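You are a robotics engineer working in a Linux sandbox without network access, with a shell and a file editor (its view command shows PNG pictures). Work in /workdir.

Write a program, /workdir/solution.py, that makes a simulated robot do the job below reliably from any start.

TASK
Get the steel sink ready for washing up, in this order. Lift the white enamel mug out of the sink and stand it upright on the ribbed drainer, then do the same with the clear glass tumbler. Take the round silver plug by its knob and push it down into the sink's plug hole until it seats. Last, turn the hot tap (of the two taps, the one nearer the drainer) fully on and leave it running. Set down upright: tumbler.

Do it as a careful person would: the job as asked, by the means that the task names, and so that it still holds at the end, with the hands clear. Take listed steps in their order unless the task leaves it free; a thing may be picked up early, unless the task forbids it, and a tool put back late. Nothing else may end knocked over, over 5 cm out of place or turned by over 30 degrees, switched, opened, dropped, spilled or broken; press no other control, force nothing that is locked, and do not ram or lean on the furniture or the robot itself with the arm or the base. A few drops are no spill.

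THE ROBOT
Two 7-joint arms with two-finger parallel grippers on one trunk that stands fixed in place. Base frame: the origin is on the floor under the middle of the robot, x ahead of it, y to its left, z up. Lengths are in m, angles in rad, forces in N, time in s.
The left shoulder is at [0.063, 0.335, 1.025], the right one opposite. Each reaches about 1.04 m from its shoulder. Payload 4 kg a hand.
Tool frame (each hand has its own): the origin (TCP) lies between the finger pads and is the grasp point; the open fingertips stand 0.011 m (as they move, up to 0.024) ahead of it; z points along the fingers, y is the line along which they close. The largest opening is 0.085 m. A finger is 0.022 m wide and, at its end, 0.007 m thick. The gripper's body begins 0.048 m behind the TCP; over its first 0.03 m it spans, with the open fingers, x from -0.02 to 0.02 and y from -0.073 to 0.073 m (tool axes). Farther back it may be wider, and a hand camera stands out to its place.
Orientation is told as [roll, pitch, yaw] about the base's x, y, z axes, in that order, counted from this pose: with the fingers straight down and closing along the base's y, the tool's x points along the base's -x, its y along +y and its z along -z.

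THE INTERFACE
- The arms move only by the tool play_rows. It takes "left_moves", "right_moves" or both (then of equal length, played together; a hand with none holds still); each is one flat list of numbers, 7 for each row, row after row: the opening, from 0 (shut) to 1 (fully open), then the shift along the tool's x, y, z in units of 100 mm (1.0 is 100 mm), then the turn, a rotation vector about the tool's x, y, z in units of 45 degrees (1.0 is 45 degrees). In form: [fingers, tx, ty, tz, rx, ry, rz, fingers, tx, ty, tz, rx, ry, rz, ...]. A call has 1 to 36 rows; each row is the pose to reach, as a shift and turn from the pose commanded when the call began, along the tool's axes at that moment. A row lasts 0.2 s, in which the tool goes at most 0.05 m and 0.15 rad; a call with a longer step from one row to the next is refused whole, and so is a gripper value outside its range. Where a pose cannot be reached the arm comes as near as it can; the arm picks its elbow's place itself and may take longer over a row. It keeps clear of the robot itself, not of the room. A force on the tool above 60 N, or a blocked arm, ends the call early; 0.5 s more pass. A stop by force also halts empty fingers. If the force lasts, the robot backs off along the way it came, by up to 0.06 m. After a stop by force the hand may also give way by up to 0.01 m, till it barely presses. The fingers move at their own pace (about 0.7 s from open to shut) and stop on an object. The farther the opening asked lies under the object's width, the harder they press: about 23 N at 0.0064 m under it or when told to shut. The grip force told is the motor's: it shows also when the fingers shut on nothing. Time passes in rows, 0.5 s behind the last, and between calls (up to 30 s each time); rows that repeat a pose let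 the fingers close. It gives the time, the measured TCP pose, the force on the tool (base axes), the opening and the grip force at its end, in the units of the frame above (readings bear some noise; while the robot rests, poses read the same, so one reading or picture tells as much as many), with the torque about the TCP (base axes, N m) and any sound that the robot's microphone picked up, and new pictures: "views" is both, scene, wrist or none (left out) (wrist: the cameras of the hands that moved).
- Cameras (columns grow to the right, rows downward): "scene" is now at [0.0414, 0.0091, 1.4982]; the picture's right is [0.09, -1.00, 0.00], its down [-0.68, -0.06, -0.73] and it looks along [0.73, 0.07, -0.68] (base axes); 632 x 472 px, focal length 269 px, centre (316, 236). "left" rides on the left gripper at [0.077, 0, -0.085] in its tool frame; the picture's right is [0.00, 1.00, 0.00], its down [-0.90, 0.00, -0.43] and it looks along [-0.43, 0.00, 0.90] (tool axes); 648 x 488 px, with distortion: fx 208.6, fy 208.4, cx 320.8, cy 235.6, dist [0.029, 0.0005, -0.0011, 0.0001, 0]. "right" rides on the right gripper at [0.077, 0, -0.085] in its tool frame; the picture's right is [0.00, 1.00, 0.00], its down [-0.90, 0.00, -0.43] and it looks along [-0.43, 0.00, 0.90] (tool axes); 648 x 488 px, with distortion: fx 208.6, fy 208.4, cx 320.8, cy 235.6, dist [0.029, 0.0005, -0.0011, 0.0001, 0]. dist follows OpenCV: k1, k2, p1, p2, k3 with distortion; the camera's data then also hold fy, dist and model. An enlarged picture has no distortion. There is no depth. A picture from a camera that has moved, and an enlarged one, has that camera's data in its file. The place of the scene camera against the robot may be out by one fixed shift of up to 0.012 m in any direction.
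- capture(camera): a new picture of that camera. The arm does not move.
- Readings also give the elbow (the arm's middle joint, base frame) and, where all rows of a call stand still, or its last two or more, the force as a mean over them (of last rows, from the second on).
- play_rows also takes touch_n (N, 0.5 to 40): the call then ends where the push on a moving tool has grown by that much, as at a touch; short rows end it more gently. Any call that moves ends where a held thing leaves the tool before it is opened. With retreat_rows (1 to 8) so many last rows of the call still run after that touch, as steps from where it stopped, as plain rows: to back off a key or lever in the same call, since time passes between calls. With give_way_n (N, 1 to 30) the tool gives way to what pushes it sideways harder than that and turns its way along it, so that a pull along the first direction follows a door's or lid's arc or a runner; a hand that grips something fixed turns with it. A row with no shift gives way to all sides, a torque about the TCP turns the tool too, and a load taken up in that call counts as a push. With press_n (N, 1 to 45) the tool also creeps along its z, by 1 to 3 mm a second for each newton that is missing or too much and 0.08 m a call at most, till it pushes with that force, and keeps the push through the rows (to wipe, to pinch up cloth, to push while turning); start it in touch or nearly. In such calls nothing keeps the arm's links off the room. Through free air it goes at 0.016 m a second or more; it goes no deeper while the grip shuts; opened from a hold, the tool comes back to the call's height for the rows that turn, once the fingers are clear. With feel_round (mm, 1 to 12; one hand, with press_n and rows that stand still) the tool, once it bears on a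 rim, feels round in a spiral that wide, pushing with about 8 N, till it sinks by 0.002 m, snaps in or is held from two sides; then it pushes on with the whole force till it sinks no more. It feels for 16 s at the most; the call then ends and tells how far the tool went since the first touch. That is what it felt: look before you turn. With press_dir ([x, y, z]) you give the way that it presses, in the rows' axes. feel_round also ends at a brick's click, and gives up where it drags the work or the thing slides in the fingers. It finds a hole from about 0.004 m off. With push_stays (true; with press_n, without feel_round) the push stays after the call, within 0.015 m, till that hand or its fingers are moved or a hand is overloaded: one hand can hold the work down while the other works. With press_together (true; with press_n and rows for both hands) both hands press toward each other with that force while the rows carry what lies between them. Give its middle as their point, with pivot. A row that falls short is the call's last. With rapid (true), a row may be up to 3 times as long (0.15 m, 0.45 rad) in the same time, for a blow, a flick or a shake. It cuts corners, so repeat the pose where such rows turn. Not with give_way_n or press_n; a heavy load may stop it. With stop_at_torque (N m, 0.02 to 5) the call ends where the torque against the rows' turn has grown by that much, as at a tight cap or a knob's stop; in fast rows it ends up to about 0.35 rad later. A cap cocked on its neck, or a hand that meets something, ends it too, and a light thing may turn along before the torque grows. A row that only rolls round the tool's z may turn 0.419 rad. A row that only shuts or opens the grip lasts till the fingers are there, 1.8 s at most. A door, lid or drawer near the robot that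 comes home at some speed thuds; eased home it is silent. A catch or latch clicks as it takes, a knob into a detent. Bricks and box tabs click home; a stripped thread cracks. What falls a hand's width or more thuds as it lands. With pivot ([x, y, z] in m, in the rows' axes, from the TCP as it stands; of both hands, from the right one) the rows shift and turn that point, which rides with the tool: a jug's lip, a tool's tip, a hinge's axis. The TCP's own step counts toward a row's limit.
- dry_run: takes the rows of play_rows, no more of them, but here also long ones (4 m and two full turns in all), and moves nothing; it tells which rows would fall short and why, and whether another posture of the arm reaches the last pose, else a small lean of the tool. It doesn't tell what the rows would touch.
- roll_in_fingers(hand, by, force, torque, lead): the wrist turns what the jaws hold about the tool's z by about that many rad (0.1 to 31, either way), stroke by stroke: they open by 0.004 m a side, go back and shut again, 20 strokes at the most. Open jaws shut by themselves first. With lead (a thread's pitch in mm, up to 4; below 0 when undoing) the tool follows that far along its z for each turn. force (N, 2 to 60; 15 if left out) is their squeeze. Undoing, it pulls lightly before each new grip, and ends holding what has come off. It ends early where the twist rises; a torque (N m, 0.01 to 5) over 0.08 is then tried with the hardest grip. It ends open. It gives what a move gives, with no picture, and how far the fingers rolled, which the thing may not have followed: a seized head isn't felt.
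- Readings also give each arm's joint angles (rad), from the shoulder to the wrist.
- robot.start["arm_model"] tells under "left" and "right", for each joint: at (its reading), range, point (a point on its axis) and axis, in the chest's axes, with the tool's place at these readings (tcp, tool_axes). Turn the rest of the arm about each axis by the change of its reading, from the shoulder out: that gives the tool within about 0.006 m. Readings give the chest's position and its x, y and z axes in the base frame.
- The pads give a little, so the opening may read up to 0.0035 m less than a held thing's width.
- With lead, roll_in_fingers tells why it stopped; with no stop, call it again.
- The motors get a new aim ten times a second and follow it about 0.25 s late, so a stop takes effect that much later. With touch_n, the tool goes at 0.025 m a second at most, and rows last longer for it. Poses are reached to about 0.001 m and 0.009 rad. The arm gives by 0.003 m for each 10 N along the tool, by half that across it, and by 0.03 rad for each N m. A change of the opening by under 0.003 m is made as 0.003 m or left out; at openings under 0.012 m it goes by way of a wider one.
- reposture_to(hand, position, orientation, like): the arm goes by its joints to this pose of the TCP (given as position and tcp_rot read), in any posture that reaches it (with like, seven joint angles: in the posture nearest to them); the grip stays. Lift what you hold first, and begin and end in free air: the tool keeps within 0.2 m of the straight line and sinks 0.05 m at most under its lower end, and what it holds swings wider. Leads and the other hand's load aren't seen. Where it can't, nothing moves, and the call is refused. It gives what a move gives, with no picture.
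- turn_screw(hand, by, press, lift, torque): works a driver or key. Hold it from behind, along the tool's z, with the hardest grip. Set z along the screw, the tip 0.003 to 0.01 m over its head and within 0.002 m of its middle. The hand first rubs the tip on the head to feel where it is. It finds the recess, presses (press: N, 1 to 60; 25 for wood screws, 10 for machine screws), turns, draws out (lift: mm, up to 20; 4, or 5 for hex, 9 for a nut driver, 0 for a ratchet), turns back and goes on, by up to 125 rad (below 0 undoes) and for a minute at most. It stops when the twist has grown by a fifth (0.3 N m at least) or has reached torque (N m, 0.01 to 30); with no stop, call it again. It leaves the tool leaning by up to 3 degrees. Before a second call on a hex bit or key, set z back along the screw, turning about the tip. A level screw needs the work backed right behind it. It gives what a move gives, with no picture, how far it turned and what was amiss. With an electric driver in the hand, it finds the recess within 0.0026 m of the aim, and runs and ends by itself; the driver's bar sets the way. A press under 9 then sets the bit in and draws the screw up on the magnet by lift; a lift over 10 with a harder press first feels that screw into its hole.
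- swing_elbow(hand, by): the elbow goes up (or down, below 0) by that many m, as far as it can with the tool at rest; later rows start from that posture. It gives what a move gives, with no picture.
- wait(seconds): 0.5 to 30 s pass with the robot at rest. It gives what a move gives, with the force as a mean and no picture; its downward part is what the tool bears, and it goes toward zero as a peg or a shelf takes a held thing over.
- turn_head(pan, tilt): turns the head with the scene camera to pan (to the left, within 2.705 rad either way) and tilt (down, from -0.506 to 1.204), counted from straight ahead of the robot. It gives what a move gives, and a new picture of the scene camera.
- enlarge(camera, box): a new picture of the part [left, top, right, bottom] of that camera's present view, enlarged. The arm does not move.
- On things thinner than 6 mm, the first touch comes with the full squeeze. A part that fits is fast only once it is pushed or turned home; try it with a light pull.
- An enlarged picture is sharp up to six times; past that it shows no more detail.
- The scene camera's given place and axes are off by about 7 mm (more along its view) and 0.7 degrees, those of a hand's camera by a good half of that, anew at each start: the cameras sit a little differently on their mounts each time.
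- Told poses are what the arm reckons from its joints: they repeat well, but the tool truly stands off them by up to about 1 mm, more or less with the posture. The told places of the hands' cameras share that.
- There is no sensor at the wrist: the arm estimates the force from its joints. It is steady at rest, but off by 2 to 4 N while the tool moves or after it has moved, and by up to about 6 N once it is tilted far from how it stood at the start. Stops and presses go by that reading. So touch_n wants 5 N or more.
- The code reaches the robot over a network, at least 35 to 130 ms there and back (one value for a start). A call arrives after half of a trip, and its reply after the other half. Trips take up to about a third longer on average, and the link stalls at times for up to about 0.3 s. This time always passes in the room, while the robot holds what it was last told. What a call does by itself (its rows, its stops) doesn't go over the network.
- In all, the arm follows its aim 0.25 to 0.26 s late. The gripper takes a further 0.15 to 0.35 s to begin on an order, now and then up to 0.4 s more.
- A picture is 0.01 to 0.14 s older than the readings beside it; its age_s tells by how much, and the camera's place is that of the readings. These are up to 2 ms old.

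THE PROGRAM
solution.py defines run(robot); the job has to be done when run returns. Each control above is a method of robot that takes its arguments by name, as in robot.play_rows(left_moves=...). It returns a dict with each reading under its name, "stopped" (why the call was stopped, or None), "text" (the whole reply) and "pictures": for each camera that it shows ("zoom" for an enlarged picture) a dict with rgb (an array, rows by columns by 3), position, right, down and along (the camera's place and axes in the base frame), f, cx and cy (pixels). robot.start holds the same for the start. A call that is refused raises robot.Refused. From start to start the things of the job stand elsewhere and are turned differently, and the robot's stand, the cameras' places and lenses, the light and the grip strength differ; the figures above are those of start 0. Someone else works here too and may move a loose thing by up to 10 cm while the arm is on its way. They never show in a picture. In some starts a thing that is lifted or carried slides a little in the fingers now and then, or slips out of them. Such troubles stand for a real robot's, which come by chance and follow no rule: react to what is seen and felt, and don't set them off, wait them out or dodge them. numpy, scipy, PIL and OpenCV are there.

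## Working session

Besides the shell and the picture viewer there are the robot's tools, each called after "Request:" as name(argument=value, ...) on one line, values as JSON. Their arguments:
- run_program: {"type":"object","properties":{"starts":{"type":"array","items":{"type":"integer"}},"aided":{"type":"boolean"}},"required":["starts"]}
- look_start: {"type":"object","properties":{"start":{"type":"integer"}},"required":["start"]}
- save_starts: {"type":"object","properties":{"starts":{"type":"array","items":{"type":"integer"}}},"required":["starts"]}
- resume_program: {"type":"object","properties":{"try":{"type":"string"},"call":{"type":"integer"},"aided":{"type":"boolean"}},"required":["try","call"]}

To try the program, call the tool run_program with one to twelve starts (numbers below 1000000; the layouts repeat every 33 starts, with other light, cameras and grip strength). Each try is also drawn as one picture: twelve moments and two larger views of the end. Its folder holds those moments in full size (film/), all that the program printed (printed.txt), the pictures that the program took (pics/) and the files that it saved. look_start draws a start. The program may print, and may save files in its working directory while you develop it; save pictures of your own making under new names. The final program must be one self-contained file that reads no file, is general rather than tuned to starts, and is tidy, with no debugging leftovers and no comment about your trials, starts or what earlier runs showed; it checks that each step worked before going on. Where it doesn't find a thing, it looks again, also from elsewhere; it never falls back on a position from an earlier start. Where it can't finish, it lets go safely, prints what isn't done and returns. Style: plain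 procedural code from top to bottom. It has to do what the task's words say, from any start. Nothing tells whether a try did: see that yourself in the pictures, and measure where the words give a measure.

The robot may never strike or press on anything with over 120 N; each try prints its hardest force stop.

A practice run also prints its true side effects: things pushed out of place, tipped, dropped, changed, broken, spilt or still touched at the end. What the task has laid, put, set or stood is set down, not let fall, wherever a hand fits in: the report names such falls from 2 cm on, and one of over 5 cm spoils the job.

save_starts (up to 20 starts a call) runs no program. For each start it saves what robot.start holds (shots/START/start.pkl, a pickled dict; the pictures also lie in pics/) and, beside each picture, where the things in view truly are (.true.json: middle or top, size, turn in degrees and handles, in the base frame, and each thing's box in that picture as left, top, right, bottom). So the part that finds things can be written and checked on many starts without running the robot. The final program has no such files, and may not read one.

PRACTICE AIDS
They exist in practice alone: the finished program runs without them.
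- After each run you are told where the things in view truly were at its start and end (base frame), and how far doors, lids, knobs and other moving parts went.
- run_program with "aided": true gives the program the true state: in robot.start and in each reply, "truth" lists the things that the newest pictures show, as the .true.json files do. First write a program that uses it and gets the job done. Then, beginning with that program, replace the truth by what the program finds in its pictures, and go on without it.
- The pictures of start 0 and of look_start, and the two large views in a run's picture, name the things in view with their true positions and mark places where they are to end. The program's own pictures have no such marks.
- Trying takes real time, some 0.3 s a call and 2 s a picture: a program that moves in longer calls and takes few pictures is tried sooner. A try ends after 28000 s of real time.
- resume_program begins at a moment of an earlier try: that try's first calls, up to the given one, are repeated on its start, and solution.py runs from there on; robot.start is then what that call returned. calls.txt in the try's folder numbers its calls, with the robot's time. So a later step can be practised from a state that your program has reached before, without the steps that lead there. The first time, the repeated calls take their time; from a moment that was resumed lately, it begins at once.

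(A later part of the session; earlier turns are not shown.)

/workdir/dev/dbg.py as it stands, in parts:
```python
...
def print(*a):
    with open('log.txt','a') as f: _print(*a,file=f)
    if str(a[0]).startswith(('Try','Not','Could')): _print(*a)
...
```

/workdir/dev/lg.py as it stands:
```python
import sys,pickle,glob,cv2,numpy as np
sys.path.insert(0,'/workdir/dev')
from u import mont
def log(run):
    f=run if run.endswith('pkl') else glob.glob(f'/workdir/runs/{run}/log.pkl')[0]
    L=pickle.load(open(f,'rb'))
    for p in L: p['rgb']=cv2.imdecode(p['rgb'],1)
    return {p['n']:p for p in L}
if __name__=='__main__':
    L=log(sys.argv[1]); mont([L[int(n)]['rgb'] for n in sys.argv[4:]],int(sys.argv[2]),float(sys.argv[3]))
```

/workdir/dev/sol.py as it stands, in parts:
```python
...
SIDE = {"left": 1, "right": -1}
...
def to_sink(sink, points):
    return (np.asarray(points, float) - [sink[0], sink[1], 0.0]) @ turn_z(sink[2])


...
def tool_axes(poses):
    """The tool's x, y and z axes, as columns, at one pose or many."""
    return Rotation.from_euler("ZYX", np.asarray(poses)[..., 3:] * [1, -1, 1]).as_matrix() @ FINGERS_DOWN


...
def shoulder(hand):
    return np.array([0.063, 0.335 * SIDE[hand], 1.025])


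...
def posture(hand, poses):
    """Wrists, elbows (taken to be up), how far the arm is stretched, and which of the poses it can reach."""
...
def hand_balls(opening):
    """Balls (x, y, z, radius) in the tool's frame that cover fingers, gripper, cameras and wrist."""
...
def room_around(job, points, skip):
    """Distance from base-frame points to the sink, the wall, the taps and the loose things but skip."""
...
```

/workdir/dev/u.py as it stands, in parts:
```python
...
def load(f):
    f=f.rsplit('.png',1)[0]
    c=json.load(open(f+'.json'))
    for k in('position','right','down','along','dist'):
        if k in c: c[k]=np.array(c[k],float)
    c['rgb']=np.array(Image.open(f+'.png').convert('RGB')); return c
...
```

View /workdir/runs/026_start6/film.png

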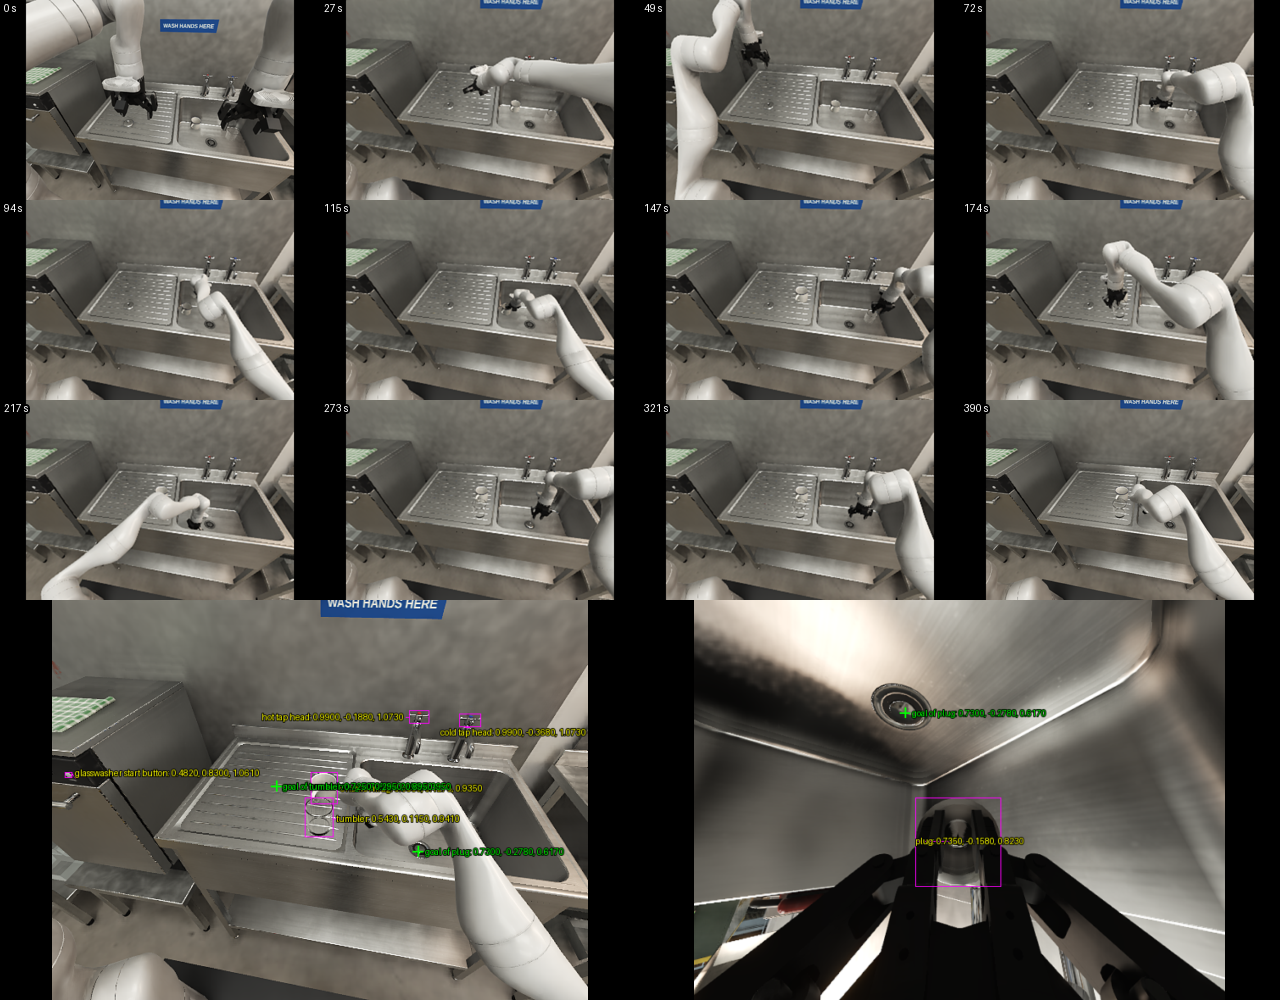

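```bash
cd /workdir && grep -l "leant" runs/*/log.txt runs/*/printed.txt; echo; cat runs/0{17,18,20,21,22,23,25}*/log.txt | grep "^  ! call" | sed 's/^  ! call [0-9]* //; s/[0-9][0-9.]*/N/g' | cut -c1-170 | sort | uniq -c | sort -rn | head; grep -B3 -A3 "leant" runs/026_start1/log.txt | grep "! call" | cut -c1-200; python3 - <<'E'
import sys,pickle; sys.path.insert(0,'dev')
from lg import *
from sol import *
st=pickle.load(open('shots/7/start.pkl','rb'))
m=st['arm_model']['right']
for k in m: print(k,np.round(m[k],3).tolist())
def show(run,pose,skip='plug'):
    L=log(run); sink=list(L.values())[-1]['sink']; job=SimpleNamespace(sink=sink,things={})
    pose=np.array([pose]); w,e,s,r=posture('right',pose); b=hand_balls(.044)
    mid=pose[0,:3]+b[:,:3]@tool_axes(pose[0]).T
    print(run,'sink',sink,'wrist',w,'elbow',e,s,r,'local',to_sink(sink,pose[0,:3])); print(' hand',(room_around(job,mid,None)-b[:,3]).round(3)); print(' forearm',(room_around(job,np.linspace(w[0],e[0],15),None)).round(3))
show('026_start1',[0.7279,-0.2253,0.6651,0.9046,0.911,-0.025]); show('026_start1',[0.724,-0.2347,0.6516,0.8727,0.9,0])
show('026_start11',[0.7301,-0.1282,0.6713,0.9166,0.915,-0.036]); show('026_start6',[0.7232,-0.2854,0.6517,0.8776,0.901,-0.007])
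show('026_start31',[0.3434,-0.6319,0.6815,0.1816,-0.024,-0.016])
E
```

```text
runs/026_start1/log.txt
runs/026_start11/log.txt
runs/026_start19/log.txt
runs/026_start6/log.txt

      3 ['stopped in row N (left hand): the held thing left the tool; the commanded pose is now the measured one']
      2 ['stopped in row N (right hand): the held thing left the tool; the commanded pose is now the measured one']
      1 ['heard: thud', 'stopped in row N (left hand): the held thing left the tool; the commanded pose is now the measured one']
  ! call 138 ['the right forearm leant on something, up to 53 N', 'hardest press of base, trunk or arm so far: 47 N']
  ! call 139 ['the right forearm leant on something, up to 47 N', 'hardest press of base, trunk or arm so far: 47 N']
  ! call 140 ['the right forearm leant on something, up to 48 N', 'hardest press of base, trunk or arm so far: 48 N']
  ! call 141 ['the right forearm leant on something, up to 46 N', 'hardest press of base, trunk or arm so far: 48 N']
  ! call 142 ['hardest press of base, trunk or arm so far: 48 N']
  ! call 143 ['hardest press of base, trunk or arm so far: 48 N']
at [0.546, 0.156, -0.095, 1.149, 0.014, 1.839, 2.506]
range [[-3.054, 3.054], [-2.199, 2.199], [-3.054, 3.054], [0.035, 2.531], [-3.054, 3.054], [-2.042, 2.042], [-3.054, 3.054]]
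point [[0.06, -0.33, -0.128], [0.063, -0.335, 0.0], [0.094, -0.323, 0.208], [0.118, -0.301, 0.416], [0.276, -0.176, 0.471], [0.358, -0.116, 0.499], [0.358, -0.116, 0.331]]
axis [[0.0, 0.0, 1.0], [-0.519, 0.855, 0.0], [-0.133, -0.081, -0.988], [-0.597, 0.802, 0.015], [-0.776, -0.573, -0.264], [-0.594, 0.805, 0.001], [0.002, 0.0, 1.0]]Traceback (most recent call last):
  File "<stdin>", line 6, in <module>
    return _wrapfunc(a, 'round', decimals=decimals, out=out)
    return _wrapit(obj, method, *args, **kwds)
    result = getattr(arr, method)(*args, **kwds)
numpy._core._exceptions._UFuncOutputCastingError: Cannot cast ufunc 'multiply' output from dtype('float64') to dtype('bool') with casting rule 'same_kind'
```

```bash
cd /workdir && grep -B4 -A1 "leant" runs/026_start6/log.txt | cut -c1-220 | head -12; grep -A1 "leant" runs/026_start19/log.txt | cut -c1-200 | head -4; cat > dev/t11.py <<'E'
import sys,pickle; sys.path.insert(0,'/workdir/dev')
from lg import *
from sol import *
def show(run,pose,hand='right'):
    L=log(run); sink=list(L.values())[-1]['sink']; job=SimpleNamespace(sink=sink,things={})
    pose=np.array([pose]); w,e,s,r=posture(hand,pose); b=hand_balls(.044)
    mid=pose[0,:3]+b[:,:3]@tool_axes(pose[0]).T
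    print(run,'sink',sink,'wrist',w,'elbow',e,s,r,'local',to_sink(sink,pose[0,:3])); print(' hand',(room_around(job,mid,None)-b[:,3]).round(3)); print(' forearm',(room_around(job,np.linspace(w[0],e[0],15),None)).round(3))
if __name__=='__main__':
    show('026_start1',[0.7279,-0.2253,0.6651,0.9046,0.911,-0.025]); show('026_start1',[0.724,-0.2347,0.6516,0.8727,0.9,0])
    show('026_start11',[0.7301,-0.1282,0.6713,0.9166,0.915,-0.036]); show('026_start6',[0.7232,-0.2854,0.6517,0.8776,0.901,-0.007])
    show('026_start31',[0.3434,-0.6319,0.6815,0.1816,-0.024,-0.016])
    show('026_start12',[0.3613,0.6336,1.0647,0.7746,0.103,0.002],'left')
E
python3 dev/t11.py
```

```text
  278 is_look_alike pic#156 plug [ 0.7314 -0.2765  0.617 ] -> False 
  278 inspect plug [ 0.7309 -0.2765  0.617 ] -> True {foot=[ 0.7314 -0.2765  0.617 ] handle=None}
  282 locate pic#158 plug [ 0.7314 -0.2765  0.617 ] 0.02 -> (1, [ 0.7307 -0.2753  0.617 ]) ERR [0.7 1.7 0.5] tilt 0 yaw 0.0
  284 locate pic#160 plug [ 0.7307 -0.2753  0.617 ] 0.02 -> (0.8699, [ 0.7295 -0.2753  0.617 ]) ERR [-0.5  1.7  0.5] tilt 0 yaw 0.0
  ! call 161 ['the right forearm leant on something, up to 13 N']
  286 feel_toward [ 0.7231 -0.283   0.6516  0.8727  0.9     0.    ] 7 0.005 -> False at [ 0.725  -0.282   0.655   0.8816  0.897  -0.005 ] F [ 2.5 -0.2  2.8] w 0.0441 el 1.0322
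  ! call 162 ['the right forearm leant on something, up to 17 N']
  287 set_fingers 0 -> None at [ 0.7251 -0.281   0.6559  0.8766  0.899   0.003 ] F [ 1.5 -1.8  3.5] w 0.0206 el 1.0311
  ! call 163 ['the right forearm leant on something, up to 17 N']
    carry 163 289 [0.7226, -0.283, 0.6918] 0.0206 42.3
  ! call 160 ['the right forearm leant on something, up to 55 N', 'hardest press of base, trunk or arm so far: 53 N']
  313 feel_toward [ 0.7236 -0.1859  0.6516  0.8727  0.9     0.    ] 7 0.005 -> False at [ 0.7311 -0.184   0.6706  0.9126  0.909  -0.046 ] F [ 0.6 -1.2  0.6] w 0.0439 el 1.0491
  ! call 161 ['the right forearm leant on something, up to 53 N', 'hardest press of base, trunk or arm so far: 53 N']
  315 set_fingers 0 -> None at [ 0.7318 -0.1827  0.6704  0.9146  0.911  -0.047 ] F [-0.5 -1.1  0.4] w 0.0 el 1.0479
026_start1 sink [ 0.7344 -0.2281  0.0068] wrist [[ 0.5705 -0.413   0.8551]] elbow [[ 0.4607 -0.3961  1.1488]] [0.5408] [ True] local [-0.0064  0.0029  0.6651]
 hand [0.066 0.146 0.072 0.093 0.114 0.102 0.084 0.066 0.047 0.158 0.162 0.162 0.03  0.042 0.051 0.065 0.03  0.043 0.052 0.067]
 forearm [0.103 0.095 0.087 0.081 0.081 0.086 0.097 0.111 0.127 0.146 0.165 0.185 0.205 0.226 0.247]
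026_start1 sink [ 0.7344 -0.2281  0.0068] wrist [[ 0.5679 -0.4207  0.8443]] elbow [[ 0.4624 -0.4028  1.1395]] [0.5431] [ True] local [-0.0104 -0.0065  0.6516]
 hand [0.053 0.133 0.059 0.081 0.103 0.099 0.081 0.06  0.04  0.149 0.149 0.149 0.016 0.029 0.038 0.053 0.016 0.029 0.038 0.053]
 forearm [0.096 0.093 0.085 0.078 0.075 0.079 0.088 0.102 0.118 0.136 0.155 0.175 0.196 0.216 0.238]
026_start11 sink [ 0.7237 -0.1289 -0.0004] wrist [[ 0.5718 -0.3163  0.8602]] elbow [[ 0.4632 -0.3203  1.1548]] [0.5352] [ True] local [0.0064 0.0007 0.6713]
 hand [0.072 0.152 0.077 0.099 0.12  0.107 0.086 0.065 0.043 0.167 0.168 0.168 0.036 0.048 0.057 0.071 0.037 0.049 0.058 0.073]
 forearm [0.1   0.099 0.099 0.095 0.095 0.1   0.109 0.122 0.138 0.155 0.173 0.192 0.212 0.232 0.253]
026_start6 sink [ 0.73   -0.2807 -0.0004] wrist [[ 0.5662 -0.4709  0.8442]] elbow [[ 0.455  -0.4409  1.1362]] [0.5518] [ True] local [-0.0068 -0.0047  0.6517]
 hand [0.053 0.133 0.059 0.081 0.103 0.103 0.083 0.062 0.041 0.149 0.149 0.149 0.016 0.029 0.038 0.053 0.017 0.029 0.039 0.053]
 forearm [0.097 0.096 0.088 0.081 0.077 0.08  0.088 0.101 0.116 0.134 0.153 0.172 0.193 0.213 0.234]
026_start31 sink [ 0.559  -0.5381 -0.7851] wrist [[ 0.3498 -0.6257  0.9914]] elbow [[ 0.2906 -0.5656  1.2938]] [0.4097] [ True] local [-0.0862 -0.2188  0.6815]
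 hand [0.042 0.111 0.025 0.026 0.027 0.028 0.036 0.056 0.083 0.115 0.096 0.078 0.042 0.063 0.072 0.075 0.042 0.04  0.031 0.026]
 forearm [0.118 0.135 0.153 0.172 0.192 0.212 0.232 0.253 0.273 0.294 0.315 0.334 0.351 0.369 0.387]
026_start12 sink [0.7452 0.3505 0.7806] wrist [[0.339  0.6109 1.3731]] elbow [[0.1217 0.3936 1.4378]] [0.5229] [ True] local [-0.0736  0.4713  1.0647]
 hand [0.216 0.248 0.237 0.272 0.307 0.342 0.358 0.361 0.365 0.301 0.301 0.301 0.148 0.169 0.187 0.211 0.148 0.169 0.186 0.211]
 forearm [0.41  0.432 0.454 0.476 0.497 0.501 0.506 0.503 0.508 0.513 0.517 0.522 0.527 0.531 0.536]
```

```bash
cd /workdir && cat > dev/t12.py <<'E'
import sys,re; sys.path.insert(0,'/workdir/dev')
from lg import *
from sol import *
rows=[]; errs=[]
for f in sorted(sum([glob.glob(f'/workdir/runs/{r}_start*/log.txt') for r in sys.argv[1:]],[])):
    run=f.split('/')[-2]; T=open(f).read()
    sink=np.array(re.findall(r'match_sink.*-> \([\d.]+, \[([^\]]*)\]',T)[-1].split(),float)
    true=np.array([.748,.3555,np.pi/4]) if sink[2]>.4 else np.array([.568,-.535,-np.pi/4]) if sink[2]<-.4 else np.array([.73,-.128+round((sink[1]+.128)/.05)*.05,0])
    errs.append([*to_sink(true,[*sink[:2],0])[:2],sink[2]-true[2]])
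    job=SimpleNamespace(sink=true,things={}); hand=None
    for l in T.split('\n'):
        m=re.search(r'plan_carry.*hand=(\w+)',l)
        if m: hand=m[1]
        m=re.search(r'feel_toward .* [67] 0.00. -> \w+ at \[([^\]]*)\].* el ([\d.]+)',l)
        if m and hand:
            pose=np.array([m[1].split()],float); w,e,s,r=posture(hand,pose); w,e,s=w[0],e[0],s[0]
            out=(w-shoulder(hand))/s; c=shoulder(hand)+out*((e-shoulder(hand))@out); up=e-c
            ang=np.arccos(np.clip((float(m[2])-c[2])/up[2],-1,1))
            rooms=[room_around(job,np.linspace(w,c+Rotation.from_rotvec(out*a).apply(up),15),None).min() for a in (0,-SIDE[hand]*ang,SIDE[hand]*ang)]
            wr=room_around(job,pose[0,:3]-np.linspace(.22,.33,5)[:,None]*tool_axes(pose[0])[:,2],None).min()
            rows.append((min(rooms[1:]),run,hand,pose[0].round(2),round(s,2),round(ang,2),np.round(rooms,3),round(wr,3)))
errs=np.array(errs); print('sink err mean',errs.mean(0),'std',errs.std(0),'max',np.abs(errs).max(0))
A=np.array([[r[4],r[5]] for r in rows])
for lo in np.arange(.35,.75,.05):
    k=(A[:,0]>=lo)&(A[:,0]<lo+.05)
    if k.any(): print(round(lo,2),k.sum(),np.percentile(A[k,1],[0,50,90,100]).round(2))
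for r in sorted(rows,key=lambda r:r[0])[:8]: print(*r[1:])
print()
for r in sorted(rows,key=lambda r:r[-1])[:6]: print(*r[1:])
E
python3 dev/t12.py 017 018 020 021 022 023 025
```

```text
sink err mean [-0.0044 -0.0018 -0.0016] std [0.0035 0.0023 0.0052] max [0.0154 0.0066 0.0191]
0.35 6 [0.08 0.22 0.56 0.56]
0.4 7 [0.08 0.12 0.96 1.13]
0.45 13 [0.07 0.18 0.33 0.4 ]
0.5 31 [0.09 0.17 0.53 0.75]
0.55 66 [0.04 0.2  0.68 1.19]
0.6 109 [0.   0.2  0.44 0.97]
0.65 303 [0.   0.21 0.46 1.26]
0.7 47 [0.   0.14 0.69 1.11]
021_start101 left [ 0.58 -0.38  0.69 -1.22  0.6   0.  ] 0.71 0.12 [0.067 0.067 0.066] 0.064
018_start64 right [ 0.62 -0.39  0.65  0.    0.6  -0.  ] 0.41 0.85 [0.082 0.082 0.069] 0.078
023_start132 left [ 0.62 -0.36  0.69 -1.05  0.6  -0.  ] 0.72 0.0 [0.071 0.071 0.071] 0.08
022_start122 right [ 0.7  -0.34  0.69  0.    0.6   0.  ] 0.46 0.11 [0.073 0.073 0.073] 0.073
017_start18 left [ 0.59 -0.28  0.68 -0.7   0.38  0.  ] 0.7 0.0 [0.074 0.074 0.074] 0.057
021_start103 left [ 0.84 -0.08  0.68 -0.35  0.6   0.  ] 0.71 0.15 [0.076 0.074 0.077] 0.085
018_start18 left [ 0.59 -0.28  0.68 -0.7   0.37  0.  ] 0.7 0.0 [0.075 0.075 0.075] 0.057
022_start113 right [ 0.87 -0.44  0.69  0.35  0.6  -0.  ] 0.67 0.27 [0.075 0.075 0.075] 0.069

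017_start18 left [ 0.59 -0.28  0.68 -0.7   0.38  0.  ] 0.7 0.0 [0.074 0.074 0.074] 0.057
018_start18 left [ 0.59 -0.28  0.68 -0.7   0.37  0.  ] 0.7 0.0 [0.075 0.075 0.075] 0.057
022_start117 left [ 0.59 -0.28  0.68 -0.7   0.37 -0.  ] 0.7 0.0 [0.075 0.075 0.075] 0.058
020_start9 right [ 0.52 -0.43  0.69 -0.17  0.   -0.  ] 0.47 0.13 [0.115 0.115 0.115] 0.062
020_start6 right [ 0.88 -0.46  0.69  0.35  0.53 -0.  ] 0.7 0.57 [0.076 0.076 0.076] 0.063
021_start101 left [ 0.58 -0.38  0.69 -1.22  0.6   0.  ] 0.71 0.12 [0.067 0.067 0.066] 0.064
```

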